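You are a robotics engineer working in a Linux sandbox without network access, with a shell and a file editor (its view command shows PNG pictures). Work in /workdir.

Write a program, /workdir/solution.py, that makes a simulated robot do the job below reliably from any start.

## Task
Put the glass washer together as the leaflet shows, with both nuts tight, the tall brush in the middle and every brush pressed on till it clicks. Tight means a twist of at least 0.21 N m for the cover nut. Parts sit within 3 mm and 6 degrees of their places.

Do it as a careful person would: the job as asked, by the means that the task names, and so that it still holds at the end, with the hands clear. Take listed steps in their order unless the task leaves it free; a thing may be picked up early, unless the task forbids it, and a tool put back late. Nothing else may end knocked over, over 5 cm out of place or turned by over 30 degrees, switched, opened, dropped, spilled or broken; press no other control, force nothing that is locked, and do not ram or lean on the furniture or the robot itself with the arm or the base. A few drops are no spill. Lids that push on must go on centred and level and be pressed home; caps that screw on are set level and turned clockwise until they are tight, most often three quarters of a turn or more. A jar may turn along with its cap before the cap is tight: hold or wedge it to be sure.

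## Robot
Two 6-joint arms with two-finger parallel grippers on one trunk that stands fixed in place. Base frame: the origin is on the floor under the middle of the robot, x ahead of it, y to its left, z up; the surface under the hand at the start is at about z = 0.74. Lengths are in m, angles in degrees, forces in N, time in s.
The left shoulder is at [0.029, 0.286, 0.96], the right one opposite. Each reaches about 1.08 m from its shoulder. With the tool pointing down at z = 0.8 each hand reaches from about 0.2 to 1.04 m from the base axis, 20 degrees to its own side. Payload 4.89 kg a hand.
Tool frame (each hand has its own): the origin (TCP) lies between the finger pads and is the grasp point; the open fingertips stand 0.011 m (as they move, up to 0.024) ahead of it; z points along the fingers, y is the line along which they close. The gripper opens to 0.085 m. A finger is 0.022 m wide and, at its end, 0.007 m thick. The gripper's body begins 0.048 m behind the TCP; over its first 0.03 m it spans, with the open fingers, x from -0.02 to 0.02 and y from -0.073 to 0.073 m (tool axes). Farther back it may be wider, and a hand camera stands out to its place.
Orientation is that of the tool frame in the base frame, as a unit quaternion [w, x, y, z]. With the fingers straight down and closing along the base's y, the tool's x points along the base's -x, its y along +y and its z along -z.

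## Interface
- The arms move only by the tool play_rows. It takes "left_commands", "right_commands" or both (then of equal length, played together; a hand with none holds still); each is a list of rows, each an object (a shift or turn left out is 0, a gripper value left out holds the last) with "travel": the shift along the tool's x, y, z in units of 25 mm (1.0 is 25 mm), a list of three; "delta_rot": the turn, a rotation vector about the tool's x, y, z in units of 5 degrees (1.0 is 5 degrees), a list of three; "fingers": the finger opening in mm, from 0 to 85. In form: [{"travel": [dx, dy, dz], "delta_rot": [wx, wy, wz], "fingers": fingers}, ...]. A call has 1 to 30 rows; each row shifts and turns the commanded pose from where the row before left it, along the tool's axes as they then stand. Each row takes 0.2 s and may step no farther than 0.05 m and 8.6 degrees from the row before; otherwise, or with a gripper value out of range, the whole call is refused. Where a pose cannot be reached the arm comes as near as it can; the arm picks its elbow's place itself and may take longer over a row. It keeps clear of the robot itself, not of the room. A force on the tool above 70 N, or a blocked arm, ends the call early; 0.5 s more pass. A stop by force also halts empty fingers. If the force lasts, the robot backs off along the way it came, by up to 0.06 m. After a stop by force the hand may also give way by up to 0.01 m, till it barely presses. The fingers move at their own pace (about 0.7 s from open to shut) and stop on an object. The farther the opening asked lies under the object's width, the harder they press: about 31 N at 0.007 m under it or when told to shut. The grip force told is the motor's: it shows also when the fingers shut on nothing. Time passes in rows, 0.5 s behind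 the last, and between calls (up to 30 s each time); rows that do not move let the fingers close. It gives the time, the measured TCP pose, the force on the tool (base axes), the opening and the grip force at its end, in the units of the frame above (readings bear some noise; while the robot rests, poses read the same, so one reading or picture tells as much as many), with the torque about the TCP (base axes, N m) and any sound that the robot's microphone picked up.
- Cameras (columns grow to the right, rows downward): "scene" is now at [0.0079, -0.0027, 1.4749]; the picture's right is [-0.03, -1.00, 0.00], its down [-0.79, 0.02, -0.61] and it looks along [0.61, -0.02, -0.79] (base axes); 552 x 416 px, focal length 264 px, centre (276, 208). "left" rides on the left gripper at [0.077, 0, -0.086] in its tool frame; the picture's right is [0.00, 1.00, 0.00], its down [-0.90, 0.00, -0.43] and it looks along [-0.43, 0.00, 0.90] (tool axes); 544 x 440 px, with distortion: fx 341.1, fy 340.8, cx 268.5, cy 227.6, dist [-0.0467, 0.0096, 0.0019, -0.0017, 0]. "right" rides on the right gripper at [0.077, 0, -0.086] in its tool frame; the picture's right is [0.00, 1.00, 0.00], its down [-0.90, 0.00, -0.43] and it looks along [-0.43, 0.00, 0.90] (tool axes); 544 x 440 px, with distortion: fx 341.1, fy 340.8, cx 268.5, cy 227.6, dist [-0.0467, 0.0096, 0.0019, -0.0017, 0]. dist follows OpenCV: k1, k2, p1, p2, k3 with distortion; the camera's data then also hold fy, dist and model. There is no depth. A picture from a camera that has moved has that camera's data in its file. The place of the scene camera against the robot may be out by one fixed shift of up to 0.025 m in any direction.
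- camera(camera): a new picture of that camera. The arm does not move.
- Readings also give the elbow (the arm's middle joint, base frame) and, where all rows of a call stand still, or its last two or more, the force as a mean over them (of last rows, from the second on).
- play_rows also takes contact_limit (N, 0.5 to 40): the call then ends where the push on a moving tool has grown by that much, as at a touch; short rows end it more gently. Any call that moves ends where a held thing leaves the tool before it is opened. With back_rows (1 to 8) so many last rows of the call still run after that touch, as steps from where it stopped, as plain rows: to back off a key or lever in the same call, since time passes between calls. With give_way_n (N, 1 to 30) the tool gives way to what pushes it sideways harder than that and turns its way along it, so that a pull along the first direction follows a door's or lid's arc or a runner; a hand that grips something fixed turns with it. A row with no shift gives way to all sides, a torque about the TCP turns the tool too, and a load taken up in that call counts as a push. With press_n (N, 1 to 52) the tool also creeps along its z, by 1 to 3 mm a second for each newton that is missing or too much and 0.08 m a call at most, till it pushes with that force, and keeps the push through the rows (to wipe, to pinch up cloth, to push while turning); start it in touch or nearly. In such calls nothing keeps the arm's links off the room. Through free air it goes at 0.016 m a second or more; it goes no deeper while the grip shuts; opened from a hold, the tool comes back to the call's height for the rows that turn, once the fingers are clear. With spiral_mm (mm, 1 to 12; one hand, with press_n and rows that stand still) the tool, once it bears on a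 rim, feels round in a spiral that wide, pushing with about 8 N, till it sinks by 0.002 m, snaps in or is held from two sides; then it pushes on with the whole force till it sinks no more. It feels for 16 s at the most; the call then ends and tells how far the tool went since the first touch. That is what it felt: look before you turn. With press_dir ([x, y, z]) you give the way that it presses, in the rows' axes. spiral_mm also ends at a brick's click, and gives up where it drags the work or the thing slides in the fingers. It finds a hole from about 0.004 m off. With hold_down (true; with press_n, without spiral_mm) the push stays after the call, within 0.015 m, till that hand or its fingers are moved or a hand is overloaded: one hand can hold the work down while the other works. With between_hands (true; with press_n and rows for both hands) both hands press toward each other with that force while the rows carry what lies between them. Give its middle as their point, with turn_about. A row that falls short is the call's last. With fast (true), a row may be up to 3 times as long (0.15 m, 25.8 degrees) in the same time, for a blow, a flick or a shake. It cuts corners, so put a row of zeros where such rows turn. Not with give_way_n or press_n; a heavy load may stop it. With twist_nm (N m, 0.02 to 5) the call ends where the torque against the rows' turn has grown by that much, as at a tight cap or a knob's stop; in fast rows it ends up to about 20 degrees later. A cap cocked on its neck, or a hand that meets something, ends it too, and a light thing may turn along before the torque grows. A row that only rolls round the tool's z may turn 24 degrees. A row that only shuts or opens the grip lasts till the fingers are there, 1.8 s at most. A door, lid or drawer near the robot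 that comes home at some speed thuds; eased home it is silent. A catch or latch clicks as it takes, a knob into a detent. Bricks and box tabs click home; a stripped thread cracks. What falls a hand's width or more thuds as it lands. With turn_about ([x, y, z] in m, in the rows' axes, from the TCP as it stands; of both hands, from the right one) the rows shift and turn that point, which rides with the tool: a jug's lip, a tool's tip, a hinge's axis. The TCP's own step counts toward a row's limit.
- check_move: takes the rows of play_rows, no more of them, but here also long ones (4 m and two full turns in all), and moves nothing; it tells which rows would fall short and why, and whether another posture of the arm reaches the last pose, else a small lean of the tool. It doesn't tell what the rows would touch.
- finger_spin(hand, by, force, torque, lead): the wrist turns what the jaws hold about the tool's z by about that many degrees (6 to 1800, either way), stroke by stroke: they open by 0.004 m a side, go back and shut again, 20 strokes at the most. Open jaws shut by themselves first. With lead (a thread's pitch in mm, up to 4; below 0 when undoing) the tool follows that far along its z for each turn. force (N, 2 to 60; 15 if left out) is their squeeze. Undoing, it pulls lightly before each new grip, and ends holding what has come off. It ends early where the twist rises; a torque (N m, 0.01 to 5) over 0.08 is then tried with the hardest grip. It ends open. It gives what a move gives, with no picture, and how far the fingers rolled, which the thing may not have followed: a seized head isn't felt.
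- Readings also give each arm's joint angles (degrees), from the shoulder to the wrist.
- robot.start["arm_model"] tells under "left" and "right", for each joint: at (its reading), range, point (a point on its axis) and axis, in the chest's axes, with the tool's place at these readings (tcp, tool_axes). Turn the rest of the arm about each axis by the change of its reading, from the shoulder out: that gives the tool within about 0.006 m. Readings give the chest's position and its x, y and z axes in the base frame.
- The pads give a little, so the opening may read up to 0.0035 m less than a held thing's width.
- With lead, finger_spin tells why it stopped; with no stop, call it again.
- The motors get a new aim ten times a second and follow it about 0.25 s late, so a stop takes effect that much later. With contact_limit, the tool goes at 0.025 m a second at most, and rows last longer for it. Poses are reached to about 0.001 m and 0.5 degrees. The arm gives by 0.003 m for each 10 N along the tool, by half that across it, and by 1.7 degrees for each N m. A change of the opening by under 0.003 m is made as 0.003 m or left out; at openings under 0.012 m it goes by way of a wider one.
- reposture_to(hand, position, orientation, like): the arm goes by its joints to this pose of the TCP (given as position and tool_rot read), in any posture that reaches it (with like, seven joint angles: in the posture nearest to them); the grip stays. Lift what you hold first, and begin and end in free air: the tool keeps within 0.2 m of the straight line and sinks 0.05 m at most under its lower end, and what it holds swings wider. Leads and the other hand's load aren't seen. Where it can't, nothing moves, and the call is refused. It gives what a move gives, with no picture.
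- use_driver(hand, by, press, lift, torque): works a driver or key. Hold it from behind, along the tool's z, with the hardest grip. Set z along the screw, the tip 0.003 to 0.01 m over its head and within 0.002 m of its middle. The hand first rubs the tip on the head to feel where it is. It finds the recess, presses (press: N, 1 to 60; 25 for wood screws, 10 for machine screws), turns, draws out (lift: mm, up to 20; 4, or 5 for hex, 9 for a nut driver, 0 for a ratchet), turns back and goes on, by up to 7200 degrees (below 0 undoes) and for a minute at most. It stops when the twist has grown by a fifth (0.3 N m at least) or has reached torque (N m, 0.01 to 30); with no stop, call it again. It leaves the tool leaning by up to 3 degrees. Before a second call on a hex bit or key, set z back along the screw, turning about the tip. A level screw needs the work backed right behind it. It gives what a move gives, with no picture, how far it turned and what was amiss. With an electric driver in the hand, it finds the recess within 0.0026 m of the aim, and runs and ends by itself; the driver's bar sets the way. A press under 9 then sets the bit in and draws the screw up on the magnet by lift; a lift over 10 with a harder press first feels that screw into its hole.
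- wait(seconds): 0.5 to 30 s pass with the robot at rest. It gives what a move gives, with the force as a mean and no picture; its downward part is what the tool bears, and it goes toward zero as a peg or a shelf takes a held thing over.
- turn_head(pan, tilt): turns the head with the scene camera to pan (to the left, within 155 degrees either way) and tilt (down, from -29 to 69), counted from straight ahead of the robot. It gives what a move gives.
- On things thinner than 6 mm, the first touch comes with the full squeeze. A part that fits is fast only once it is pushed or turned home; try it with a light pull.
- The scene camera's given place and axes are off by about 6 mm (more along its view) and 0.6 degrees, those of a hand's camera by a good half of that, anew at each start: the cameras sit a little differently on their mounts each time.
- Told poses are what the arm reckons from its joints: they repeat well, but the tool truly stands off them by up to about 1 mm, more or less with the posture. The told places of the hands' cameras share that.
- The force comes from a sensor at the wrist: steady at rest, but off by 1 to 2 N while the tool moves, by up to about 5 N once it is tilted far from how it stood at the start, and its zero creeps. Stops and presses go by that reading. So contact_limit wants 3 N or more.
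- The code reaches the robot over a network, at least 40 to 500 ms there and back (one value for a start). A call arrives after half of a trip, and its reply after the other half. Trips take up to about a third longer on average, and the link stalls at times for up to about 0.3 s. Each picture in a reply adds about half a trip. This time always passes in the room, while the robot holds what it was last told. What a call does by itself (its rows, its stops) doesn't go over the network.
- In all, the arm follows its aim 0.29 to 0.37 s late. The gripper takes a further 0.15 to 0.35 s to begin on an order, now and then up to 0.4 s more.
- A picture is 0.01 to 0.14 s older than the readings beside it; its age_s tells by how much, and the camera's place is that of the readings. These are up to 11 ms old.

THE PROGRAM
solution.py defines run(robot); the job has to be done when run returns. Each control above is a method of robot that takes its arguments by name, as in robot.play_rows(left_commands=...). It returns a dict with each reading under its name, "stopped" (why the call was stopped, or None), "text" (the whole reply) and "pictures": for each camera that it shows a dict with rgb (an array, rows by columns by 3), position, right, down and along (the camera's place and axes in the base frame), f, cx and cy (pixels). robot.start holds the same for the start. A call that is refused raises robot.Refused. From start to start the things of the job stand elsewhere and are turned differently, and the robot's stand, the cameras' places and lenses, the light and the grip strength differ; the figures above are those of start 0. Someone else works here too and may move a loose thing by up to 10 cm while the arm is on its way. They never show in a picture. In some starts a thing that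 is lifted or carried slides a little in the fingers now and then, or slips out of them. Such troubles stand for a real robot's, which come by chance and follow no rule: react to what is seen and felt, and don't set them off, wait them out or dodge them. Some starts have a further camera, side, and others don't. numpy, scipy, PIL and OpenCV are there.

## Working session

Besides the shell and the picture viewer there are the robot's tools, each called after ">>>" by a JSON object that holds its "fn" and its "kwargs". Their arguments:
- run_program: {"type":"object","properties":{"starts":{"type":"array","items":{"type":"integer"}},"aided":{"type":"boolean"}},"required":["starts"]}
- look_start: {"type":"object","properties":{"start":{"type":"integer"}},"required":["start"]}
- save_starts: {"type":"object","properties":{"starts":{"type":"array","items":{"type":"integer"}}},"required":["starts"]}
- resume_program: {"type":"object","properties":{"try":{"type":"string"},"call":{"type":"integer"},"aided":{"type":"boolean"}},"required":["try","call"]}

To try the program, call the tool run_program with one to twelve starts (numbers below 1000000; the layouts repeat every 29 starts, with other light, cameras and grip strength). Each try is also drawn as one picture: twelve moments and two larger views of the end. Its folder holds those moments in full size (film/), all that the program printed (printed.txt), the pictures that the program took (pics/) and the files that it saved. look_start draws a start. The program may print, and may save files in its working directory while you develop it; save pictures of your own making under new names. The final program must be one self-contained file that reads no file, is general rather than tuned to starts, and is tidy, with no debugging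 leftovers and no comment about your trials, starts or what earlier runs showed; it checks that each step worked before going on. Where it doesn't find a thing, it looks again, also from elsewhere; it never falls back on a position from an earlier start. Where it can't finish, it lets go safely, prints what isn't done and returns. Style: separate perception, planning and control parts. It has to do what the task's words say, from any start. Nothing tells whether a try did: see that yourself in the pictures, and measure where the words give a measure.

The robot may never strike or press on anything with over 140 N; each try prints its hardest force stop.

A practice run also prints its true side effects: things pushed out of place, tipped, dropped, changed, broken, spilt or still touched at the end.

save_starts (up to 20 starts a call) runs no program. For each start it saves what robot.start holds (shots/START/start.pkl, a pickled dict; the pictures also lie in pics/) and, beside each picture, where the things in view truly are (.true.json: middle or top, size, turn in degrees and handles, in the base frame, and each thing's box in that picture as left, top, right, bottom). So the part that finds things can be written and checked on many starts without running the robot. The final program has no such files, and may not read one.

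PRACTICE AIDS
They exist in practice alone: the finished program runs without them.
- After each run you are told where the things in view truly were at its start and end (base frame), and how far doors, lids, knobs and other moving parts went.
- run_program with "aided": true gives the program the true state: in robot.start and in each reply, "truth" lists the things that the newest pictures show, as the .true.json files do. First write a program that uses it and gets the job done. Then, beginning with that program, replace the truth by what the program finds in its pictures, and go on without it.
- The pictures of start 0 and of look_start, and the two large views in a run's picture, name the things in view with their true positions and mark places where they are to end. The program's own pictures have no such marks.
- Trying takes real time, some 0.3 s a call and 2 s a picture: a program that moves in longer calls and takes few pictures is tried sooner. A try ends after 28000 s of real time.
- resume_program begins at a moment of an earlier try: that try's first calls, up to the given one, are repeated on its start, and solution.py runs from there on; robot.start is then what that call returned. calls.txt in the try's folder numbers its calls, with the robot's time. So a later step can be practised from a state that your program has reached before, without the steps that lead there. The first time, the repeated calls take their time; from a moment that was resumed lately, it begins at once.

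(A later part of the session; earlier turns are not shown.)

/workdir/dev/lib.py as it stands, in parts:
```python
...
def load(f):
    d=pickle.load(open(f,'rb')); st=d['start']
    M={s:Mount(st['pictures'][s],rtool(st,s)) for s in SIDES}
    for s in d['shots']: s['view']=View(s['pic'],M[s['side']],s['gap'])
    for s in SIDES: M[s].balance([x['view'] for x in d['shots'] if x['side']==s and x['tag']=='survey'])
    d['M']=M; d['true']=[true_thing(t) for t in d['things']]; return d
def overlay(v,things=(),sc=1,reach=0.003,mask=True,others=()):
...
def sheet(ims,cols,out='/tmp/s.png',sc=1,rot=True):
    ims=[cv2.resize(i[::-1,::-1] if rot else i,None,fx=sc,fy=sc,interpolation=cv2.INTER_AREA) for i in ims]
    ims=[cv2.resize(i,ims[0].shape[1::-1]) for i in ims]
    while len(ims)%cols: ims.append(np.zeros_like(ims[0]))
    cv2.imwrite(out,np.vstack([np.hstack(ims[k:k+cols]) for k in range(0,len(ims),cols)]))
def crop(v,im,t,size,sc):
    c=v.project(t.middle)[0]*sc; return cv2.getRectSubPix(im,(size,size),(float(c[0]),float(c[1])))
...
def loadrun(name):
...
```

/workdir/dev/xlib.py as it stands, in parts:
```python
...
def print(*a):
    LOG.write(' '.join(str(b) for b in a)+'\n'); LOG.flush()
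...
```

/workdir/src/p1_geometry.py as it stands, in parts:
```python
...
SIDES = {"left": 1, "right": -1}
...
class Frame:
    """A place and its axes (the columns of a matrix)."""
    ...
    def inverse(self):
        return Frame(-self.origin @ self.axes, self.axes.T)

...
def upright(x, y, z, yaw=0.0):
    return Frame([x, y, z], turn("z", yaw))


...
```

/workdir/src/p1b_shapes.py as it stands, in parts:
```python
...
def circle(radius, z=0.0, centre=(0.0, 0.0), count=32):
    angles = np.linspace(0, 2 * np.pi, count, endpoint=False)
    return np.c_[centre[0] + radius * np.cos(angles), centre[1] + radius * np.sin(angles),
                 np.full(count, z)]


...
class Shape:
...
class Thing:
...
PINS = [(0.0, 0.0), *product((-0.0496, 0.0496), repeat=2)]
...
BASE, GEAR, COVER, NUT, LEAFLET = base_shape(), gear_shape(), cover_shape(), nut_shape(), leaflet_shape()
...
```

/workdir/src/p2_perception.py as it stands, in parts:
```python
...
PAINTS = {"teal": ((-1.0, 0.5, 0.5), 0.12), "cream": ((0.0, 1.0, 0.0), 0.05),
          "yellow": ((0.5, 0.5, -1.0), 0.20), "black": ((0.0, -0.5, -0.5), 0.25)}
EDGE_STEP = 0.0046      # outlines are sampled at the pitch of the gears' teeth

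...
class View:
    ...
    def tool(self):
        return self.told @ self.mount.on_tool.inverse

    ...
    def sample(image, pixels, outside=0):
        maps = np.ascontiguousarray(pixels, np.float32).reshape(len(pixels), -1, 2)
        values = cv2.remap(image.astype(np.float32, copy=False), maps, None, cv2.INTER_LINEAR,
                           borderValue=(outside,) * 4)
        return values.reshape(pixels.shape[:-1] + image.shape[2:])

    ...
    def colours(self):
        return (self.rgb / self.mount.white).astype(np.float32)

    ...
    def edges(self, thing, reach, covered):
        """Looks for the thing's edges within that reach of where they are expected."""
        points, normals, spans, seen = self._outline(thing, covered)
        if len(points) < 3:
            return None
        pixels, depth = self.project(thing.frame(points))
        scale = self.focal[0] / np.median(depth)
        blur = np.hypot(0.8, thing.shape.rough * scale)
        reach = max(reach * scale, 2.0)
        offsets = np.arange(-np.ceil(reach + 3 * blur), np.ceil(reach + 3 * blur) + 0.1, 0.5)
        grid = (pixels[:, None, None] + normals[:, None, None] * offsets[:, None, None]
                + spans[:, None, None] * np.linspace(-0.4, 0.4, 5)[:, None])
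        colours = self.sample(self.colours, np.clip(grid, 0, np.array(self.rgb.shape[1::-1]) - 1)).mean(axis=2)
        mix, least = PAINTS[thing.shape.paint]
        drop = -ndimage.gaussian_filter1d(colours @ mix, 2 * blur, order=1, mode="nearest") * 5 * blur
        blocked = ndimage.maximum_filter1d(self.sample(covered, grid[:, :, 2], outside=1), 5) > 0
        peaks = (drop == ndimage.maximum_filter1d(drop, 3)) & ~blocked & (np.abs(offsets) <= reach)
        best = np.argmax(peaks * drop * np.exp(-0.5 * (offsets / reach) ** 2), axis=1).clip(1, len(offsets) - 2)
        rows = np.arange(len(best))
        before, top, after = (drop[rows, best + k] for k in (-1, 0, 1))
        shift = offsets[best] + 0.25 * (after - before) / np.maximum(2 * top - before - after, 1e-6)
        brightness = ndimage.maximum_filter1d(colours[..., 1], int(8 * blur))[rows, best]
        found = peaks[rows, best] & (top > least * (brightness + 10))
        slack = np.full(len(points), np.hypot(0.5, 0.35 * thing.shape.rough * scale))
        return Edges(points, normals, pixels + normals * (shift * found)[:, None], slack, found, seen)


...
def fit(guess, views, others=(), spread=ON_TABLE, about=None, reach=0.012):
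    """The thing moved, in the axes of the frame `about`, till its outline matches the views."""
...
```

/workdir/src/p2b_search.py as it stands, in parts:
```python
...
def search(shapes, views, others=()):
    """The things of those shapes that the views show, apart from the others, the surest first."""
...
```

```bash
cd /workdir && cat runs/016_start28/log.txt | cut -c1-900
```

```text
[0 c0 p-1] {'stopped': None, 'text': "right hand would fall short: row 2 (row 2: the arm would meet the robot's body; short by 0.018 m and 0.0 degrees; no clear posture reaches the last pose from here; it does with the tool turned by [-15.0, 0.0, 0.0] degrees about the base axes)", 'right hand would fall short': "row 2 (row 2: the arm would meet the robot's body; short by 0.018 m and 0.0 degrees; no clear posture reaches the last pose from here; it does with the tool turned by [-15.0, 0.0, 0.0] degrees about the base axes)", 'truth': [{'name': 'glass washer base', 'centre': [0.447, -0.1, 0.767], 'size': [0.19, 0.19, 0.053], 'yaw': -86.0, 'tilt': 0, 'foot_top_z': [0.74, 0.793]}, {'name': 'brush gear', 'centre': [0.645, -0.029, 0.769], 'size': [0.069, 0.069, 0.058], 'yaw': 93.0, 'tilt': 0, 'foot_top_z': [0.74, 0.798]}, {'name': 'brush gear', 'centre': [0.667, -0.304, 0.769], 'size': [0.069
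[0 c0 p-1] {'stopped': None, 'text': 'every row is in reach', 'every row is in reach': '', 'truth': [{'name': 'glass washer base', 'centre': [0.447, -0.1, 0.767], 'size': [0.19, 0.19, 0.053], 'yaw': -86.0, 'tilt': 0, 'foot_top_z': [0.74, 0.793]}, {'name': 'brush gear', 'centre': [0.645, -0.029, 0.769], 'size': [0.069, 0.069, 0.058], 'yaw': 93.0, 'tilt': 0, 'foot_top_z': [0.74, 0.798]}, {'name': 'brush gear', 'centre': [0.667, -0.304, 0.769], 'size': [0.069, 0.069, 0.058], 'yaw': 101.0, 'tilt': 0, 'foot_top_z': [0.74, 0.798]}, {'name': 'brush gear', 'centre': [0.412, -0.261, 0.769], 'size': [0.069, 0.069, 0.058], 'yaw': 85.0, 'tilt': 0, 'foot_top_z': [0.74, 0.798]}, {'name': 'gear cover', 'centre': [0.517, 0.148, 0.753], 'size': [0.18, 0.18, 0.026], 'yaw': 0.0, 'tilt': 0, 'foot_top_z': [0.74, 0.766]}, {'name': 'tall brush', 'centre': [0.336, -0.566, 0.766], 'size': [0.052, 0.052, 0.155], 
[0 c0 p-1] 0.25 -0.55 ['0/0', '1/1', '0/0', '1/1', '0/0', '1/1'] 
[0 c0 p-1] 0.25 -0.365 ['0/0', '1/0', '0/0', '1/0', '0/0', '1/0'] 
[0 c0 p-1] 0.25 -0.2 ['1/1', '1/1', '1/1', '1/1', '1/1', '1/1'] 
[0 c0 p-1] 0.25 0.0 ['1/1', '1/1', '1/1', '1/1', '1/1', '1/1'] 
[0 c0 p-1] 0.28 -0.55 ['0/0', '1/1', '0/0', '1/1', '0/0', '1/1'] 
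[0 c0 p-1] 0.28 -0.365 ['0/0', '1/1', '0/0', '1/1', '0/0', '1/1'] 
[0 c0 p-1] 0.28 -0.2 ['1/1', '1/1', '1/1', '1/1', '1/1', '1/1'] 
[0 c0 p-1] 0.28 0.0 ['1/1', '1/1', '1/1', '1/1', '1/1', '1/1'] 
[0 c0 p-1] 0.32 -0.55 ['1/1', '1/1', '1/1', '1/1', '1/1', '1/1'] 
[0 c0 p-1] 0.32 -0.365 ['1/0', '1/1', '1/0', '1/1', '1/0', '1/1'] 
[0 c0 p-1] 0.32 -0.2 ['1/1', '1/1', '1/1', '1/1', '1/1', '1/1'] 
[0 c0 p-1] 0.32 0.0 ['1/1', '1/1', '1/1', '1/1', '1/1', '1/1'] 
[0 c0 p-1] 0.36 -0.55 ['1/1', '1/1', '1/1', '1/1', '1/1', '1/1'] 
[0 c0 p-1] 0.36 -0.365 ['1/1', '1/1', '1/1', '1/1', '1/1', '1/1'] 
[0 c0 p-1] 0.36 -0.2 ['1/1', '1/1', '1/1', '1/1', '1/1', '1/1'] 
[0 c0 p-1] 0.36 0.0 ['1/1', '1/1', '1/1', '1/1', '1/1', '1/1'] 
[0 c0 p-1] 0.4 -0.55 ['1/1', '1/1', '1/1', '1/1', '1/1', '1/1'] 
[0 c0 p-1] 0.4 -0.365 ['1/1', '1/1', '1/1', '1/1', '1/1', '1/1'] 
[0 c0 p-1] 0.4 -0.2 ['1/1', '1/1', '1/1', '1/1', '1/1', '1/1'] 
[0 c0 p-1] 0.4 0.0 ['1/1', '1/1', '1/1', '1/1', '1/1', '1/1'] 
[0 c0 p-1] 0.93 -0.55 ['1/1', '1/1', '1/1', '1/1', '1/1', '1/1'] 
[0 c0 p-1] 0.93 -0.365 ['1/1', '1/1', '1/1', '1/1', '1/1', '1/1'] 
[0 c0 p-1] 0.93 -0.2 ['1/1', '1/1', '1/1', '1/1', '1/1', '1/1'] 
[0 c0 p-1] 0.93 0.0 ['0/0', '0/0', '0/0', '0/0', '0/0', '0/0'] 
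[0 c0 p-1] {'at': [-30.15, -16.1, 0.0, 118.98, 102.87, 89.98, -30.14], 'range': [[-170.0, 170.0], [-95.0, 112.0], [0.0, 0.0], [2.0, 164.0], [-66.0, 273.0], [-170.0, 170.0], [-175.0, 175.0]], 'point': [[0.06, -0.42, 0.0], [0.1293, -0.3007, 0.0], [0.1293, -0.3007, 0.0], [-0.0384, -0.3548, 0.4083], [0.2921, -0.5467, 0.321], [0.3559, -0.4369, 0.321], [0.4423, -0.4871, 0.2209]], 'axis': [[0.0, 0.0, 1.0], [0.5023, 0.8647, 0.0], [0.0, 0.0, 0.0], [0.5023, 0.8647, 0.0], [-0.5023, -0.8647, 0.0], [-0.8647, 0.5023, 0.0002], [0.0, 0.0004, -1.0]], 'slides': [False, False, False, False, False, False, False], 'tcp': [0.4423, -0.487, 0.0789], 'tool_axes': [[-1.0, 0.0001, 0.0], [0.0001, 1.0, 0.0004], [0.0, 0.0004, -1.0]]}
```

```bash
cd /workdir && cat > dev/stats.py <<'E'
import sys,glob,re,collections,numpy as np
np.set_printoptions(suppress=True,precision=1,linewidth=200)
num=lambda s:np.array([float(x) for x in re.findall(r'-?\d+\.?\d*',s)])
S=collections.defaultdict(list)
for f in sorted(glob.glob(f'/workdir/runs/{sys.argv[1]}_*/log.txt')):
    n=f.split('start')[1].split('/')[0]; kind=None; seq=[]
    for l in open(f):
        m=re.match(r'\[(\d+) c(\d+) p(-?\d+)\] +(\S+) ?(.*)',l)
        if not m: continue
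        tag,rest=m[4],m[5]; br=re.findall(r'\[([^\]]*)\]',rest); sc=re.findall(r'sc (\S+)/(\S+)',rest)
        if tag=='pre': kind=rest[2:].split(' [')[0]; S[kind,'pre sc'].append((float(sc[0][0]),n,m[3]))
        if tag=='gripped': S[kind,'grip sc'].append((float(sc[0][0]),n,m[3]))
        if tag=='held':
            side='side' if abs(num(br[1])[2])<40 else 'ax'
            S[kind,'held sc '+side].append((float(sc[0][0]),n,m[3])); S[kind,'held d '+side].append((-np.linalg.norm(num(br[2])).round(1),n,m[3]))
        if tag=='base' and float(sc[0][1])>0.05: S[kind,'hover base d'].append((-np.linalg.norm(num(br[0])).round(1),n,m[3])); S[kind,'hover base sc'].append((float(sc[0][0]),n,m[3]))
        if tag=='after' and len(sc)>1:
            S[kind,'after d'].append((-np.linalg.norm(num(br[0])).round(1),n,m[3])); S[kind,'after sc'].append((float(sc[0][0]),n,m[3])); S[kind,'part d'].append((-np.linalg.norm(num(br[1])).round(1),n,m[3])); S[kind,'part sc'].append((float(sc[1][0]),n,m[3]))
        if tag in('touch','push','spiral'): seq.append('%s%.0f'%(tag[0],num(br[0])[2]))
        if tag=='press': S[kind,'z'].append((float(rest.split()[2])*1000,n,m[3])); seq.append('P')
        if tag=='done': S[kind,'seq'].append(' '.join(seq)); seq=[]
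for (k,t),v in sorted(S.items()):
    if t=='seq': print(k,t,dict(collections.Counter(v).most_common()))
    elif len(sys.argv)<3 or re.search(sys.argv[2],t): v=sorted(v); print(k,t,'n',len(v),'med',abs(v[len(v)//2][0]),'worst',['%s@%s:%s'%(abs(a),b,c) for a,b,c in v[:3]], v[-1][0] if t=='z' else '')
E
python dev/stats.py 015
```

```text
cover after d n 10 med 0.5 worst ['1.1@5:43', '0.9@28:49', '0.8@2:41'] 
cover after sc n 10 med 0.98 worst ['0.94@2:41', '0.97@28:49', '0.97@5:43'] 
cover grip sc n 10 med 0.98 worst ['0.88@4:41', '0.91@0:39', '0.92@28:47'] 
cover held d ax n 10 med 0.2 worst ['7.7@8:40', '4.6@1:43', '2.5@13:40'] 
cover held sc ax n 10 med 0.86 worst ['0.74@4:42', '0.82@2:40', '0.82@28:48'] 
cover part d n 10 med 0.6 worst ['1.1@13:41', '0.9@5:43', '0.8@2:41'] 
cover part sc n 10 med 0.75 worst ['0.68@1:44', '0.69@8:41', '0.7@13:41'] 
cover pre sc n 12 med 0.95 worst ['0.06@1:39', '0.9@4:40', '0.93@28:46'] 
cover seq {'t0': 9, 't1': 1}
gear after d n 50 med 0.3 worst ['2.6@5:39', '1.6@28:45', '1.6@5:35'] 
gear after sc n 50 med 0.98 worst ['0.97@4:39', '0.98@0:29', '0.98@0:33'] 
gear grip sc n 50 med 0.89 worst ['0.85@7:31', '0.86@0:19', '0.86@0:35'] 
gear held d ax n 50 med 2.1 worst ['3.1@28:44', '3.1@5:38', '3.0@2:28'] 
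gear held sc ax n 50 med 0.9 worst ['0.72@0:32', '0.75@5:38', '0.81@28:32'] 
gear hover base d n 50 med 0.8 worst ['2.4@5:34', '2.1@1:36', '2.0@2:24'] 
gear hover base sc n 50 med 0.97 worst ['0.89@7:32', '0.9@13:36', '0.91@0:36'] 
gear part d n 50 med 0.4 worst ['1.9@5:39', '1.7@2:29', '1.3@1:37'] 
gear part sc n 50 med 0.95 worst ['0.86@2:37', '0.86@7:29', '0.88@0:29'] 
gear pre sc n 52 med 0.95 worst ['0.13@4:26', '0.2@5:26', '0.91@13:18'] 
gear seq {'t-0': 25, 't0': 17, 't19 p15 s-1': 1, 't18 p13 s-0': 1, 't22 p17 s2': 1, 't-1': 1, 't22 p18 s1': 1, 't23 p19 s2': 1, 't19 p14 s-0': 1, 't1': 1}
nut after d n 18 med 0.6 worst ['1.7@5:51', '1.2@1:48', '1.2@7:47'] 
nut after sc n 18 med 0.92 worst ['0.82@7:47', '0.85@2:48', '0.91@1:52'] 
nut grip sc n 19 med 1.0 worst ['1.0@0:43', '1.0@0:47', '1.0@1:46'] 
nut held d ax n 19 med 0.4 worst ['6.4@8:48', '0.9@5:50', '0.9@7:50'] 
nut held sc ax n 19 med 1.0 worst ['0.8@1:47', '0.8@4:46', '0.9@13:44'] 
nut hover base d n 19 med 0.8 worst ['4.0@6:72', '2.1@1:51', '1.6@28:52'] 
nut hover base sc n 19 med 0.86 worst ['0.77@0:44', '0.77@2:44', '0.8@4:50'] 
nut part d n 18 med 0.9 worst ['2.0@13:49', '1.9@1:52', '1.5@0:45'] 
nut part sc n 18 med 1.0 worst ['0.95@0:49', '0.95@13:45', '0.95@2:48'] 
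nut pre sc n 26 med 0.95 worst ['0.0@7:42', '0.9@8:46', '0.95@1:45'] 
nut seq {'t8': 13, 't16 p10': 1, 't16 p15 s8': 1, 't11': 1, 't11 t8': 1, 't16 p11': 1}
short brush after d n 31 med 0.7 worst ['1.4@1:95', '1.0@4:61', '1.0@4:66'] 
short brush after sc n 31 med 1.0 worst ['0.99@13:59', '0.99@4:66', '0.99@6:93'] 
short brush grip sc n 35 med 0.88 worst ['0.6@5:63', '0.62@7:63', '0.65@6:90'] 
short brush held d ax n 31 med 1.5 worst ['3.4@1:79', '3.1@8:63', '2.9@7:70'] 
short brush held d side n 30 med 0.5 worst ['2.4@6:91', '2.2@6:96', '1.0@0:67'] 
short brush held sc ax n 31 med 0.78 worst ['0.6@8:70', '0.62@4:75', '0.63@0:68'] 
short brush held sc side n 30 med 0.84 worst ['0.2@6:96', '0.7@6:91', '0.76@4:59'] 
short brush hover base d n 15 med 0.6 worst ['1.4@1:74', '1.2@1:79', '0.9@0:73'] 
short brush hover base sc n 15 med 1.0 worst ['0.9@4:65', '0.99@7:60', '1.0@0:58'] 
short brush part d n 31 med 1.5 worst ['5.8@6:93', '5.4@7:66', '4.9@4:61'] 
short brush part sc n 31 med 0.95 worst ['0.0@8:59', '0.03@5:71', '0.05@7:61'] 
short brush pre sc n 36 med 0.94 worst ['0.41@4:67', '0.76@4:73', '0.82@8:80'] 
short brush seq {'t2 P': 18, 't3 P': 6, 't0 P': 3, 't-1 P': 1, 't1 P': 1, 't-2 P': 1, 't4 p4 P': 1}
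short brush z n 31 med 893.9 worst ['891.7@1:74', '892.3@1:69', '892.8000000000001@4:75'] 897.1
tall brush after d n 8 med 0.5 worst ['1.0@1:65', '0.9@4:56', '0.8@13:54'] 
tall brush after sc n 8 med 1.0 worst ['1.0@0:54', '1.0@1:65', '1.0@13:54'] 
tall brush grip sc n 8 med 0.9 worst ['0.82@8:51', '0.88@5:53', '0.89@13:51'] 
tall brush held d ax n 8 med 1.3 worst ['7.3@8:53', '4.0@1:64', '2.0@4:55'] 
tall brush held d side n 8 med 0.4 worst ['2.2@8:52', '0.9@13:52', '0.6@5:54'] 
tall brush held sc ax n 8 med 0.98 worst ['0.86@13:53', '0.93@7:55', '0.95@0:53'] 
tall brush held sc side n 8 med 0.93 worst ['0.51@8:52', '0.78@7:54', '0.88@13:52'] 
tall brush hover base d n 8 med 0.6 worst ['1.1@6:77', '0.8@1:64', '0.7@4:55'] 
tall brush hover base sc n 8 med 1.0 worst ['0.98@7:55', '1.0@0:53', '1.0@1:64'] 
tall brush part d n 8 med 0.4 worst ['1.0@1:65', '0.5@0:54', '0.5@7:56'] 
tall brush part sc n 8 med 0.93 worst ['0.23@1:65', '0.88@13:54', '0.9@0:54'] 
tall brush pre sc n 8 med 0.94 worst ['0.86@8:50', '0.93@5:52', '0.93@6:74'] 
tall brush seq {'t2 P': 4, 't3 P': 3, 't5 p4 s4 P': 1}
tall brush z n 8 med 934.4 worst ['933.4@1:64', '933.6@7:55', '934.3000000000001@5:55'] 936.3000000000001
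```

```bash
cd /workdir && c() { sed -E 's/ +/ /g; s/the force on the tool changed.*/FC/; s/it sank and bears again.*/SANK/' | cut -c1-170; }; for n in 8 1 13; do echo == $n; grep -E "held" runs/015_start$n/log.txt | grep -v '!' | grep -v TROUB | c | cut -d' ' -f3,5-; done; echo; grep -B3 -A3 "push" runs/015_start5/log.txt | c | head -24
```

```text
== 8
p20] L [ 1.7 0.6 34.9] ax [ -0.1 -0.1 -57.3] d [ 1.3 -0. -2.3] sc 0.93/0.64 gap 17.7 TRUE d=[-0.3 -0.1 -2.3] tilt 0
p24] L [ 1. 0.6 35.3] ax [ 0.1 -0.2 -57.3] d [ 1.3 -0.1 -1.9] sc 0.93/0.64 gap 17.7 TRUE d=[-0.3 -0.4 -2.1] tilt 0
p28] L [ 1.1 0.7 36.3] ax [ -0.2 0.2 -57.3] d [ 1. 0.1 -0.4] sc 0.89/0.64 gap 17.7 TRUE d=[ 0.2 -1. -0.7] tilt 0
p32] R [ 3.1 -0.6 37.1] ax [ -0.1 -0.1 -57.3] d [ 2.9 -0.2 -0.1] sc 0.93/0.64 gap 17.7 TRUE d=[ 2.4 1.8 -1.1] tilt 0
p36] R [ 2.9 -0.9 37.2] ax [ -0.4 -0.2 -57.3] d [ 2.5 -0.4 -0.3] sc 0.90/0.66 gap 17.7 TRUE d=[ 1.4 2. -0.2] tilt 0
p40] L [ -0.3 -69.4 38.3] ax [ -0.3 -0.8 -57.3] d [0.3 0.1 7.7] sc 0.90/0.40 gap 12.0 TRUE d=[-0.8 -0.6 -0.4] tilt 1
p44] R [-0.7 -0.3 26.9] ax [ 0. -0.1 -57.3] d [-0.3 -0. 0.3] sc 1.00/0.50 gap 27.9 TRUE d=[-1.1 -0.5 0.5] tilt 0
p48] R [-0.5 -0.4 19.9] ax [ -0.2 0.1 -57.3] d [-0.1 0. -6.4] sc 1.00/0.50 gap 27.2 TRUE d=[-0.7 -0.6 -0.2] tilt 0
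p52] R [82.4 -6.4 1.5] ax [-57. 5.6 0.1] d [-0.4 2.2 -0.2] sc 0.51/0.35 gap 52.4 TRUE d=[ 1.6 -1.2 -1.7] tilt 45
p53] L [ -7.1 1.8 133.9] ax [ 1.8 -0.4 -57.3] d [-7.1 1.8 0.3] sc 0.95/0.38 gap 52.1 TRUE d=[ 1.3 -0.4 -2.3] tilt 2
p57] R [44. -0.5 1.8] ax [-57.3 0.3 0.2] d [-0.4 0.3 -0.3] sc 0.83/0.26 gap 51.7 TRUE d=[ 0. -0.3 -0.5] tilt 45
p58] L [-1. 0.3 92.8] ax [ 0.2 -0. -57.3] d [-1. 0.3 -1.1] sc 0.77/0.33 gap 51.7 TRUE d=[ 0. -0.6 -2.5] tilt 1
p62] L [45.6 1. 1.3] ax [-57.3 -0.3 0.2] d [-0.2 0.3 -0.3] sc 0.86/0.24 gap 51.7 TRUE d=[-0.9 0.7 -1.7] tilt 45
p63] R [ 2.1 -0.8 95.7] ax [ -0.4 0.3 -57.3] d [ 2.1 -0.8 2.1] sc 0.77/0.38 gap 52.1 TRUE d=[-0.2 0.6 -0.2] tilt 0
p69] R [44.6 -0.4 2.4] ax [-57.3 0.1 -0.1] d [ 0.3 -0.2 -0.3] sc 0.88/0.28 gap 51.7 TRUE d=[-0.4 -0.8 0.1] tilt 45
p70] L [ 0.3 0.1 94.4] ax [ -0.1 -0. -57.3] d [ 0.3 0.1 -0. ] sc 0.60/0.38 gap 52.1 TRUE d=[-1. -0.3 -0.7] tilt 0
p82] L [45. 0.8 1.5] ax [-57.3 -0.2 0.3] d [ 0. -0. -0.1] sc 0.86/0.24 gap 51.7 TRUE d=[-0.6 0.6 -1.3] tilt 46
p83] R [ 2.3 0.2 96. ] ax [ -0.4 -0.2 -57.3] d [2.3 0.2 1.7] sc 0.91/0.38 gap 52.1 TRUE d=[ 0.1 -0.2 -0.9] tilt 1
== 1
p20] R [ 2.3 -1.7 35.3] ax [ -0. -0. -57.3] d [ 1. -0.4 -1.4] sc 0.89/0.64 gap 17.9 TRUE d=[ 1.5 1.5 -1.1] tilt 0
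p24] L [ 1.2 0.2 35.7] ax [ 0.1 -0.1 -57.3] d [ 1. 0.2 -1.3] sc 0.82/0.64 gap 17.6 TRUE d=[ 1.3 -0.3 -1.3] tilt 0
p28] L [ 1.7 -0.1 35.6] ax [ -0. -0.2 -57.3] d [ 1.3 -0.1 -1.6] sc 0.86/0.66 gap 17.6 TRUE d=[ 1.4 -0.3 -1.7] tilt 0
p32] R [ 2.7 -1.9 36.5] ax [ -0.1 0.3 -57.3] d [ 2.3 -0.4 -0.1] sc 0.96/0.64 gap 17.6 TRUE d=[2.2 3.1 0. ] tilt 0
p36] R [ 2.7 -2.2 36.5] ax [ 0. -0. -57.3] d [ 1.9 -0.7 0. ] sc 0.93/0.66 gap 17.6 TRUE d=[ 1.7 3. -0.3] tilt 0
p43] L [ 0.1 69.7 35.1] ax [ 0.2 0.5 -57.3] d [ 0.1 -0.1 4.6] sc 0.89/0.38 gap 12.0 TRUE d=[-0.4 0.7 -0.6] tilt 0
p47] R [-0.7 -1.3 26.1] ax [ -0. -0. -57.3] d [0. 0. 0.] sc 0.80/0.50 gap 27.5 TRUE d=[ 0.5 0.4 -0.2] tilt 0
p51] R [-0.5 -1.4 26.9] ax [ -0. -0. -57.3] d [-0.3 0. 0.6] sc 1.00/0.45 gap 27.5 TRUE d=[-0.1 0.8 0.4] tilt 0
p51] R [1.9 0.3 8. ] [ 0. -0.4 0.2] F [1. 0.7 1.3] T [-0.08 0.02 0.01] SANK
p63] R [85.1 -1.4 1.7] ax [-57.3 -0.1 0. ] d [-0. -0.1 -0.4] sc 0.93/0.43 gap 52.0 TRUE d=[-0.4 0.8 -0.3] tilt 45
p64] L [ 4. -0.1 132.7] ax [ -1. 0. -57.3] d [ 4. -0.1 -0.6] sc 1.00/0.38 gap 52.0 TRUE d=[ 0.5 0.2 -0.9] tilt 1
p68] R [45.1 -2.3 1.7] ax [-57.3 1.4 -0. ] d [ 0. -0. -0.5] sc 0.92/0.27 gap 51.5 TRUE d=[ 0.2 1.4 -0.3] tilt 45
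p69] L [-0.3 -0.5 91.5] ax [ 0.1 -0.1 -57.3] d [-0.3 -0.5 -1.2] sc 0.93/0.30 gap 52.0 TRUE d=[-0.2 0.5 -0.3] tilt 0
p73] R [45. -2. 1.] ax [-57.3 0.9 0.4] d [-0.1 -0. -0.6] sc 0.88/0.27 gap 51.5 TRUE d=[0.6 1.2 0.1] tilt 46
p74] L [ 0.9 -0.7 91.2] ax [ -0.2 0.2 -57.3] d [ 0.9 -0.7 -0.9] sc 0.89/0.30 gap 52.0 TRUE d=[0.4 0.6 0.3] tilt 1
p78] L [45.3 -0.2 1.9] ax [-57.3 0.1 0.1] d [-0.3 -0.2 -0.4] sc 0.82/0.24 gap 51.5 TRUE d=[-0.3 0.1 0.1] tilt 47
p79] R [ 2.7 -0.3 95. ] ax [ -0.5 0.1 -57.3] d [ 2.7 -0.3 2.1] sc 0.69/0.40 gap 52.5 TRUE d=[-0. 0.5 1.5] tilt 2
p93] L [45.2 -0.2 2.3] ax [-57.3 0.2 0.1] d [-0.5 -0.2 0.5] sc 0.95/0.24 gap 51.2 TRUE d=[-1. 0.6 -0.1] tilt 45
p94] R [ 0.7 -0.1 95. ] ax [ -0.1 -0.2 -57.3] d [ 0.7 -0.1 1.9] sc 0.63/0.38 gap 51.5 TRUE d=[-0.1 -0.2 1.8] tilt 0
== 13
p20] R [ 0.7 -0.2 35.7] ax [ 0. 0.1 -57.3] d [ 1.2 -0.2 -1.8] sc 0.86/0.65 gap 17.9 TRUE d=[ 2.4 -1.1 -2.1] tilt 0
p24] R [ 1.1 -0.1 34.5] ax [ -0. -0.1 -57.3] d [ 1.5 -0. -2.4] sc 0.96/0.63 gap 17.5 TRUE d=[ 1.7 -0.1 -2.3] tilt 0
p28] L [ 1.9 -0.5 35.8] ax [ -0.1 0. -57.3] d [ 1.4 -0.4 -1.7] sc 0.93/0.63 gap 17.5 TRUE d=[ 0.7 1.1 -2.1] tilt 0
p28] L [-1. 1.6 -0. ] [ 0.7 0.2 -0.3] F [1. 0.1 0.7] T [-0.04 0.05 0.02] SANK
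p32] L [ 0.8 0.2 37.2] ax [ -0.1 -0.2 -57.3] d [ 0.8 0.5 -0.1] sc 0.89/0.63 gap 17.5 TRUE d=[ 0.9 0.3 -0.3] tilt 0
p36] L [ 1. -0.6 35. ] ax [ -0.3 0.3 -57.3] d [ 1.2 -0.3 -2.2] sc 0.93/0.65 gap 17.5 TRUE d=[ 0.8 -0.2 -1.9] tilt 0
p40] L [-0.8 69.5 33.4] ax [ -0.1 0.4 -57.3] d [-0.1 -0.2 2.5] sc 0.86/0.36 gap 12.2 TRUE d=[-0.1 0.7 -0.4] tilt 0
p44] R [-0.9 -0.1 27. ] ax [ 0. -0.1 -57.3] d [-0.1 0. 0.2] sc 0.90/0.50 gap 27.7 TRUE d=[-0.2 -0.8 -0.1] tilt 0
p48] R [-1.4 -0.1 27.4] ax [ 0. -0.1 -57.3] d [-0.4 -0.1 0.7] sc 1.00/0.50 gap 27.7 TRUE d=[-0.1 -1.3 0.3] tilt 1
p52] R [85.7 0.1 1.2] ax [-57.3 0. -0. ] d [ 0.6 0.1 -0.7] sc 0.88/0.40 gap 51.3 TRUE d=[ 1.1 -0.1 -0.5] tilt 45
p53] L [ 1. -0.3 133. ] ax [ -0.1 0. -57.3] d [ 1. -0.3 -0.4] sc 0.86/0.44 gap 51.7 TRUE d=[ 0.5 0.8 -1.2] tilt 0
p57] R [45. 0. 1.6] ax [-57.3 0.1 -0.1] d [ 0.1 -0.1 -0.5] sc 0.84/0.27 gap 51.7 TRUE d=[ 0.7 -0.6 -0.4] tilt 47
p58] L [ 0.4 -1.5 94.6] ax [ -0. 0.4 -57.3] d [ 0.4 -1.5 0.7] sc 0.75/0.39 gap 52.1 TRUE d=[-0.1 1.3 0.1] tilt 1
p62] L [44.8 -0.3 1.1] ax [-57.3 -0. -0.1] d [ 0. -0.5 -0.7] sc 0.82/0.24 gap 51.7 TRUE d=[-0.2 -0.6 -1.2] tilt 45
p63] R [-0.4 0.2 93.8] ax [ 0.2 -0.1 -57.3] d [-0.4 0.2 1.1] sc 0.78/0.39 gap 52.1 TRUE d=[ 0.3 -1.2 -0.3] tilt 0
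p69] R [45. 0.3 1.6] ax [-57.3 -0.2 -0.1] d [ 0. 0.3 -0.4] sc 0.84/0.27 gap 51.7 TRUE d=[1.1 0. 0.1] tilt 45
p70] L [ 0.7 -0.8 94.7] ax [ -0.1 0.3 -57.3] d [ 0.7 -0.8 -0.3] sc 0.81/0.39 gap 52.1 TRUE d=[ 0.7 0.9 -0.4] tilt 1
p82] L [45.5 -0.5 2.1] ax [-57.3 -0.1 0.2] d [ 0.1 -0.1 -0.9] sc 0.84/0.27 gap 51.7 TRUE d=[ 0.2 -0.3 -1.3] tilt 45
p83] R [ 0.8 -0.2 95. ] ax [ -0. -0.1 -57.3] d [ 0.8 -0.2 2.6] sc 0.67/0.39 gap 51.7 TRUE d=[ 1.2 -0. 1. ] tilt 1

[217 c144 p38] held R [ 1.1 0.5 34. ] ax [ 0. -0. -57.3] d [ 1.5 -0.2 -2.7] sc 0.75/0.65 gap 17.6 TRUE d=[ 2.3 -0.3 -3.1] tilt 0
[217 c144 p38] base R [0.7 0.5] -0.10 sc 0.91/0.45
[219 c146 p38] touch R [-0.1 0.5 22.9] [-0.1 -0. -0.3] F [-0.1 0.5 -0.4] T [-0.07 0.08 -0.02] FC
[221 c147 p38] push R [-1.4 0.4 18.9] [-0.2 -0.1 -0.2] F [-3.1 -0.4 0.6] T [-0.01 0.22 -0.01] 
[240 c148 p38] spiral R [-2.7 -2. 2.4] [ 0.2 0.8 -0.2] F [-6.7 -3.7 12.3] T [0. 0.01 0.01] 
[246 c154 p39] after R [-2.2 -1.3] 0.55 sc 0.98/0.75 part [-1.5 -1.2] sc 0.96/1.00
[246 c154 p39] done R gear 3
--
[521 c216 p50] held R [-0.9 0.7 27.4] ax [ -0.1 0. -57.3] d [-0.5 -0. 0.8] sc 1.00/0.50 gap 28.5 TRUE d=[-0.2 -0.7 0.4] tilt 1
[521 c216 p50] base R [ 0.4 -1.6] 0.00 sc 0.81/0.13
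[523 c218 p50] touch R [-0.3 -0.2 15.6] [ 0. 0. -0.1] F [ 0.7 -0.6 0.4] T [-0.06 -0.05 -0.01] FC
[524 c219 p50] push R [ 0.5 -0.5 10.7] [ 0. 0. -0.1] F [ 2. -2.4 0.4] T [-0.13 -0.06 0. ] 
[554 c220 p50] screw R [ 1.2 0. -0.4] [0.3 0.1 0.6] F [-0.2 -0.1 0. ] T [-0.01 -0.02 -0.02] 360.0 4
[585 c222 p50] screw R [ 0.5 -0.2 -1.8] [-0.3 0.5 -0.7] F [-0.3 -0.2 0.4] T [ 0.01 -0.04 -0.01] 360.0 4
[616 c224 p50] screw R [ 0.9 -0.1 -2.3] [-0. -0.1 0.1] F [-0.2 -0.2 0. ] T [ 0.01 -0.01 -0.01] 360.0 4
```

```bash
cd /workdir && python - <<'E'
def sub(f,a,b):
    s=open(f).read(); assert a in s,(f,a); open(f,'w').write(s.replace(a,b,1))
f='src/p2_perception.py'
sub(f,'''        colours = self.sample(self.colours, np.clip(grid, 0, np.array(self.rgb.shape[1::-1]) - 1)).mean(axis=2)
        mix, least = PAINTS[thing.shape.paint]
        drop = -ndimage.gaussian_filter1d(colours @ mix, 2 * blur, order=1, mode="nearest") * 5 * blur
''','''        colours = self.sample(self.colours, np.clip(grid, 0, np.array(self.rgb.shape[1::-1]) - 1))
        mix, least = PAINTS[thing.shape.paint]
        levels = colours @ mix
        if thing.shape is GEAR:     # whatever shows between the teeth is made to look alike
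            top = np.median(levels[:, :int(2 * reach)].max(axis=(1, 2)))
            levels = np.maximum(levels, FLOOR * top)
        drop = -ndimage.gaussian_filter1d(levels.mean(axis=2), 2 * blur, order=1, mode="nearest") * 5 * blur
''')
sub(f,"ndimage.maximum_filter1d(colours[..., 1], int(8 * blur))","ndimage.maximum_filter1d(colours[..., 1].mean(axis=2), int(8 * blur))")
sub(f,"EDGE_STEP =","FLOOR = 0.7\nEDGE_STEP =")
E
cat > dev/t_g.py <<'E'
exec(open('/workdir/dev/lib.py').read())
C=[]
for n in (0,4,1,2,5,6,7,8,28,13):
    d=loadrun(f'015_start{n}'); V=d['V']
    idx=[k for k,v in enumerate(V) if v.load and v.load.shape is GEAR]
    for m,k in enumerate(idx):
        B=d['base'][V[k].side]; gears=[Thing(GEAR,B@upright(*p,0.02)) for p in PINS]
        on=[g for g in gears if m and fit(g,[V[idx[m-1]+1]],reach=0.004).score>0.6]
        C.append((n,k,V[k-2],V[k-1],V[k],on))
for FLOOR,mask in ((0,0),(0.6,0),(0.7,0),(0.8,0),(0.7,1),(0.8,1)):
    D=[];S=[];Z=[];E=[]
    for n,k,pre,g,h,on in C:
        a=fit(Thing(GEAR,g.tool@h.load.frame),[g],reach=0.006); rel=g.tool.inverse@a.frame
        b=fit(Thing(GEAR,h.tool@rel),[h],on if mask else (),spread=(0.005,0.001,0.005,0,0,0),about=h.tool,reach=0.010)
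        z=fit(a,[g],spread=(0.005,0.005,0.005,0,0,0),about=g.tool,reach=0.006); p=fit(a,[pre])
        D.append(((h.tool.inverse@b.frame).origin-rel.origin)*1000); S.append((p.score,a.score,b.score,b.seen)); Z.append(((g.tool.inverse@z.frame).origin-rel.origin)*1000); E.append(((g.tool.inverse@p.frame).origin-rel.origin)*1000)
    D=np.array(D); print(FLOOR,mask,'held d',D.mean(0).round(2),D.std(0).round(2),np.abs(D).max(0).round(1),'free-z',np.mean(Z,0).round(2),'pre-grip',np.mean(E,0).round(2),'min sc',np.min(S,0).round(2))
E
python dev/t_g.py
```

```text
0 0 held d [ 1.51 -0.12 -1.89] [0.46 0.23 0.93] [3.  0.8 3.6] free-z [ 0.17 -0.   -0.56] pre-grip [-0.05 -0.03  0.  ] min sc [0.93 0.85 0.72 0.61]
0.6 0 held d [ 0.87 -0.17 -1.69] [0.49 0.13 0.9 ] [2.6 0.4 3.5] free-z [ 0.19  0.01 -0.61] pre-grip [-0.02 -0.05  0.  ] min sc [0.89 0.75 0.71 0.61]
0.7 0 held d [ 0.6  -0.08 -1.44] [0.38 0.14 0.93] [1.4 0.4 3.5] free-z [ 0.1   0.02 -0.33] pre-grip [-0.06  0.03  0.  ] min sc [0.75 0.75 0.63 0.61]
0.8 0 held d [ 0.43 -0.07 -1.02] [0.37 0.16 0.99] [1.3 0.6 3.5] free-z [-0.04 -0.    0.13] pre-grip [-0.18  0.2   0.  ] min sc [0.6  0.69 0.59 0.61]
0.7 1 held d [ 0.57 -0.08 -1.32] [0.37 0.14 0.92] [1.9 0.5 3.2] free-z [ 0.1   0.02 -0.33] pre-grip [-0.06  0.03  0.  ] min sc [0.75 0.75 0.64 0.49]
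0.8 1 held d [ 0.4  -0.07 -0.95] [0.35 0.16 0.99] [1.3 0.6 3.5] free-z [-0.04 -0.    0.13] pre-grip [-0.18  0.2   0.  ] min sc [0.6  0.69 0.61 0.49]
```

```bash
cd /workdir && cat > /tmp/t.py <<'E'
exec(open('/workdir/dev/lib.py').read())
ims=[]
for n,k in ((5,38),(28,44),(0,32)):
    d=loadrun(f'015_start{n}'); V=d['V']; g,h=V[k-1],V[k]
    for v in (g,h):
        t=Thing(GEAR,v.tool@h.load.frame); ims.append(crop(v,overlay(v,[t],sc=2,mask=False,reach=0.004),t,620,2))
sheet(ims[::2]+ims[1::2],3,sc=0.8)
E
python /tmp/t.py
```

```text
(no output)
```

View /tmp/s.png

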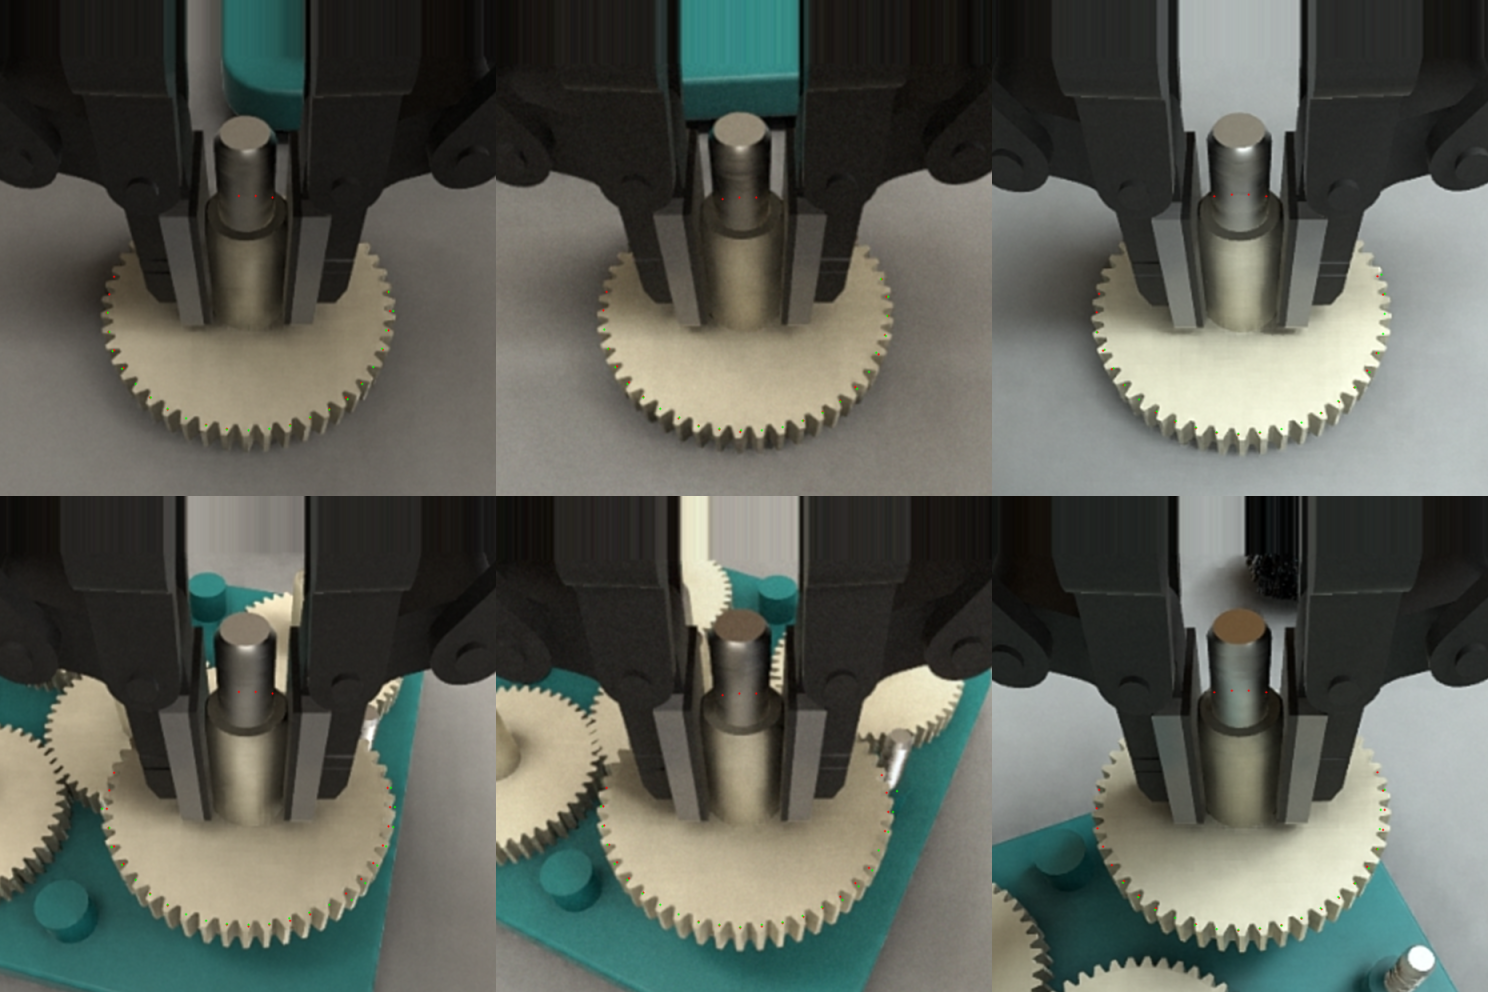

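```bash
cd /workdir && python - <<'E'
def sub(f,a,b):
    s=open(f).read(); assert a in s,(f,a); open(f,'w').write(s.replace(a,b,1))
f='src/p2_perception.py'
sub(f,'''        colours = self.sample(self.colours, np.clip(grid, 0, np.array(self.rgb.shape[1::-1]) - 1))
        mix, least = PAINTS[thing.shape.paint]
        levels = colours @ mix
        if thing.shape is GEAR:     # whatever shows between the teeth is made to look alike
            top = np.median(levels[:, :int(2 * reach)].max(axis=(1, 2)))
            levels = np.maximum(levels, FLOOR * top)
        drop = -ndimage.gaussian_filter1d(levels.mean(axis=2), 2 * blur, order=1, mode="nearest") * 5 * blur
''','''        colours = self.sample(self.colours, np.clip(grid, 0, np.array(self.rgb.shape[1::-1]) - 1)).mean(axis=2)
        mix, least = PAINTS[thing.shape.paint]
        drop = -ndimage.gaussian_filter1d(colours @ mix, 2 * blur, order=1, mode="nearest") * 5 * blur
''')
sub(f,"ndimage.maximum_filter1d(colours[..., 1].mean(axis=2), int(8 * blur))","ndimage.maximum_filter1d(colours[..., 1], int(8 * blur))")
sub(f,"FLOOR = 0.7\n","")
s=open('dev/t_g.py').read()
s=s[:s.index('for FLOOR')]+'''
for r,z,mask in ((0.035,0.01,1),(0.036,0.008,1),(0.036,0.009,1),(0.0357,0.0085,1),(0.0357,0.0085,0)):
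    HG=Shape('gear','cream',GEAR.solids,[circle(r,z,count=48)],rough=0.002)
    D=[];S=[];E=[]
    for n,k,pre,g,h,on in C:
        rel=h.load.frame
        for sh,out in (([0,0,0],D),([0.005,0,0],E),([-0.005,0,0.006],E),([0,0,0.009],E)):
            b=fit(Thing(HG,h.tool@Frame(sh)@rel),[h],on if mask else (),spread=(0.005,0.001,0.005,0,0,0),about=h.tool,reach=0.012)
            out.append(((h.tool.inverse@b.frame).origin-rel.origin)*1000); S.append((b.score,b.seen))
    D=np.array(D); print(r,z,mask,'held d',D.mean(0).round(2),D.std(0).round(2),np.abs(D).max(0).round(1),'shifted',np.abs(E).max(0).round(1),'min sc',np.min(S,0).round(2))
'''
open('dev/t_g.py','w').write(s)
E
python dev/t_g.py
cat > /tmp/t.py <<'E'
exec(open('/workdir/dev/lib.py').read())
for n in (0,4,1,2,5,6,7,8,28,13):
    d=loadrun(f'015_start{n}'); V=d['V']; out=[]
    first=[k for k,v in enumerate(V) if v.load][0]
    for s in SIDES:
        cal=[v for v in V[:first-2] if v.side==s][-5:]; M=d['M'][s]
        G=[(V[k-1],V[k]) for k,v in enumerate(V) if v.load and v.side==s and v.load.shape in (GEAR,NUT) and not V[k-1].load]
        if not G: continue
        ys=lambda: np.mean([(g.tool.inverse@fit(Thing(h.load.shape,g.tool@h.load.frame),[g],reach=0.004).frame).origin[1] for g,h in G])*1000
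        out.append('%s y %.2f err %s'%(s[0],ys(),(M.error*np.r_[[1000]*3,[57.3]*3]).round(2)))
    print(n,*out)
E
python /tmp/t.py
```

```text
0.035 0.01 1 held d [ 1.5  -0.12 -1.91] [0.45 0.23 0.9 ] [2.9 0.7 3.8] shifted [3.  0.8 4. ] min sc [0.69 0.51]
0.036 0.008 1 held d [-0.61 -0.07 -0.94] [0.52 0.24 0.83] [1.2 0.8 3.1] shifted [1.7 0.9 3.3] min sc [0.76 0.48]
0.036 0.009 1 held d [-0.59 -0.07  0.01] [0.51 0.24 0.79] [1.2 0.7 2.5] shifted [1.9 0.9 3.4] min sc [0.79 0.48]
0.0357 0.0085 1 held d [ 0.04 -0.11 -1.26] [0.5  0.24 0.87] [1.6 0.8 2.8] shifted [1.6 0.8 3. ] min sc [0.79 0.48]
0.0357 0.0085 0 held d [ 0.04 -0.1  -1.2 ] [0.51 0.23 0.91] [1.7 0.8 3. ] shifted [1.7 0.8 3.2] min sc [0.72 0.61]
0 l y 0.01 err [ 0.01 -2.16  2.01  0.    0.08  0.15] r y 0.75 err [ 0.58  2.78 -1.18 -0.19 -0.35  0.33]
4 l y 0.98 err [ 0.46  2.74  0.96 -0.12  0.   -0.1 ] r y -0.86 err [-4.67  0.5   2.93  0.14  0.23  0.11]
1 l y 0.03 err [-0.87  1.9  -5.75 -0.08  0.18 -0.25] r y -1.41 err [-2.08  1.63  1.21 -0.69  0.6  -0.92]
2 l y 0.06 err [ 0.65  2.27  0.38 -0.19 -0.02  0.56] r y 0.43 err [ 2.42  5.05 -5.88 -0.39  0.    0.15]
5 l y 0.41 err [ 1.02 -1.78  3.13 -0.09 -0.43 -0.01] r y 0.78 err [-1.98 -3.32 -0.4  -0.43  0.1  -0.26]
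6 l y -0.16 err [ 1.13 -1.97 -2.19  0.02  0.17  0.18] r y 0.90 err [ 0.12 -0.25 -0.46  0.15 -0.1   0.13]
7 l y 0.48 err [ 2.08  1.48  7.5  -0.11  0.18  0.27] r y 0.23 err [ 0.97 -4.02 -3.84 -0.26 -0.11  0.5 ]
8 l y 0.63 err [ 2.26  1.84  0.11  0.12 -0.3   0.21] r y -0.41 err [-0.    3.2   5.07 -0.15  0.09  0.36]
28 l y -0.59 err [-2.95  1.61 -3.45 -0.01 -0.02 -0.06] r y -0.22 err [-3.33 -4.83  0.4  -0.4   0.39  0.01]
13 l y -0.25 err [-1.69 -0.67  2.29 -0.39 -0.07  0.47] r y -0.04 err [ 2.84 -2.47  1.09  0.23 -0.15  0.5 ]
```

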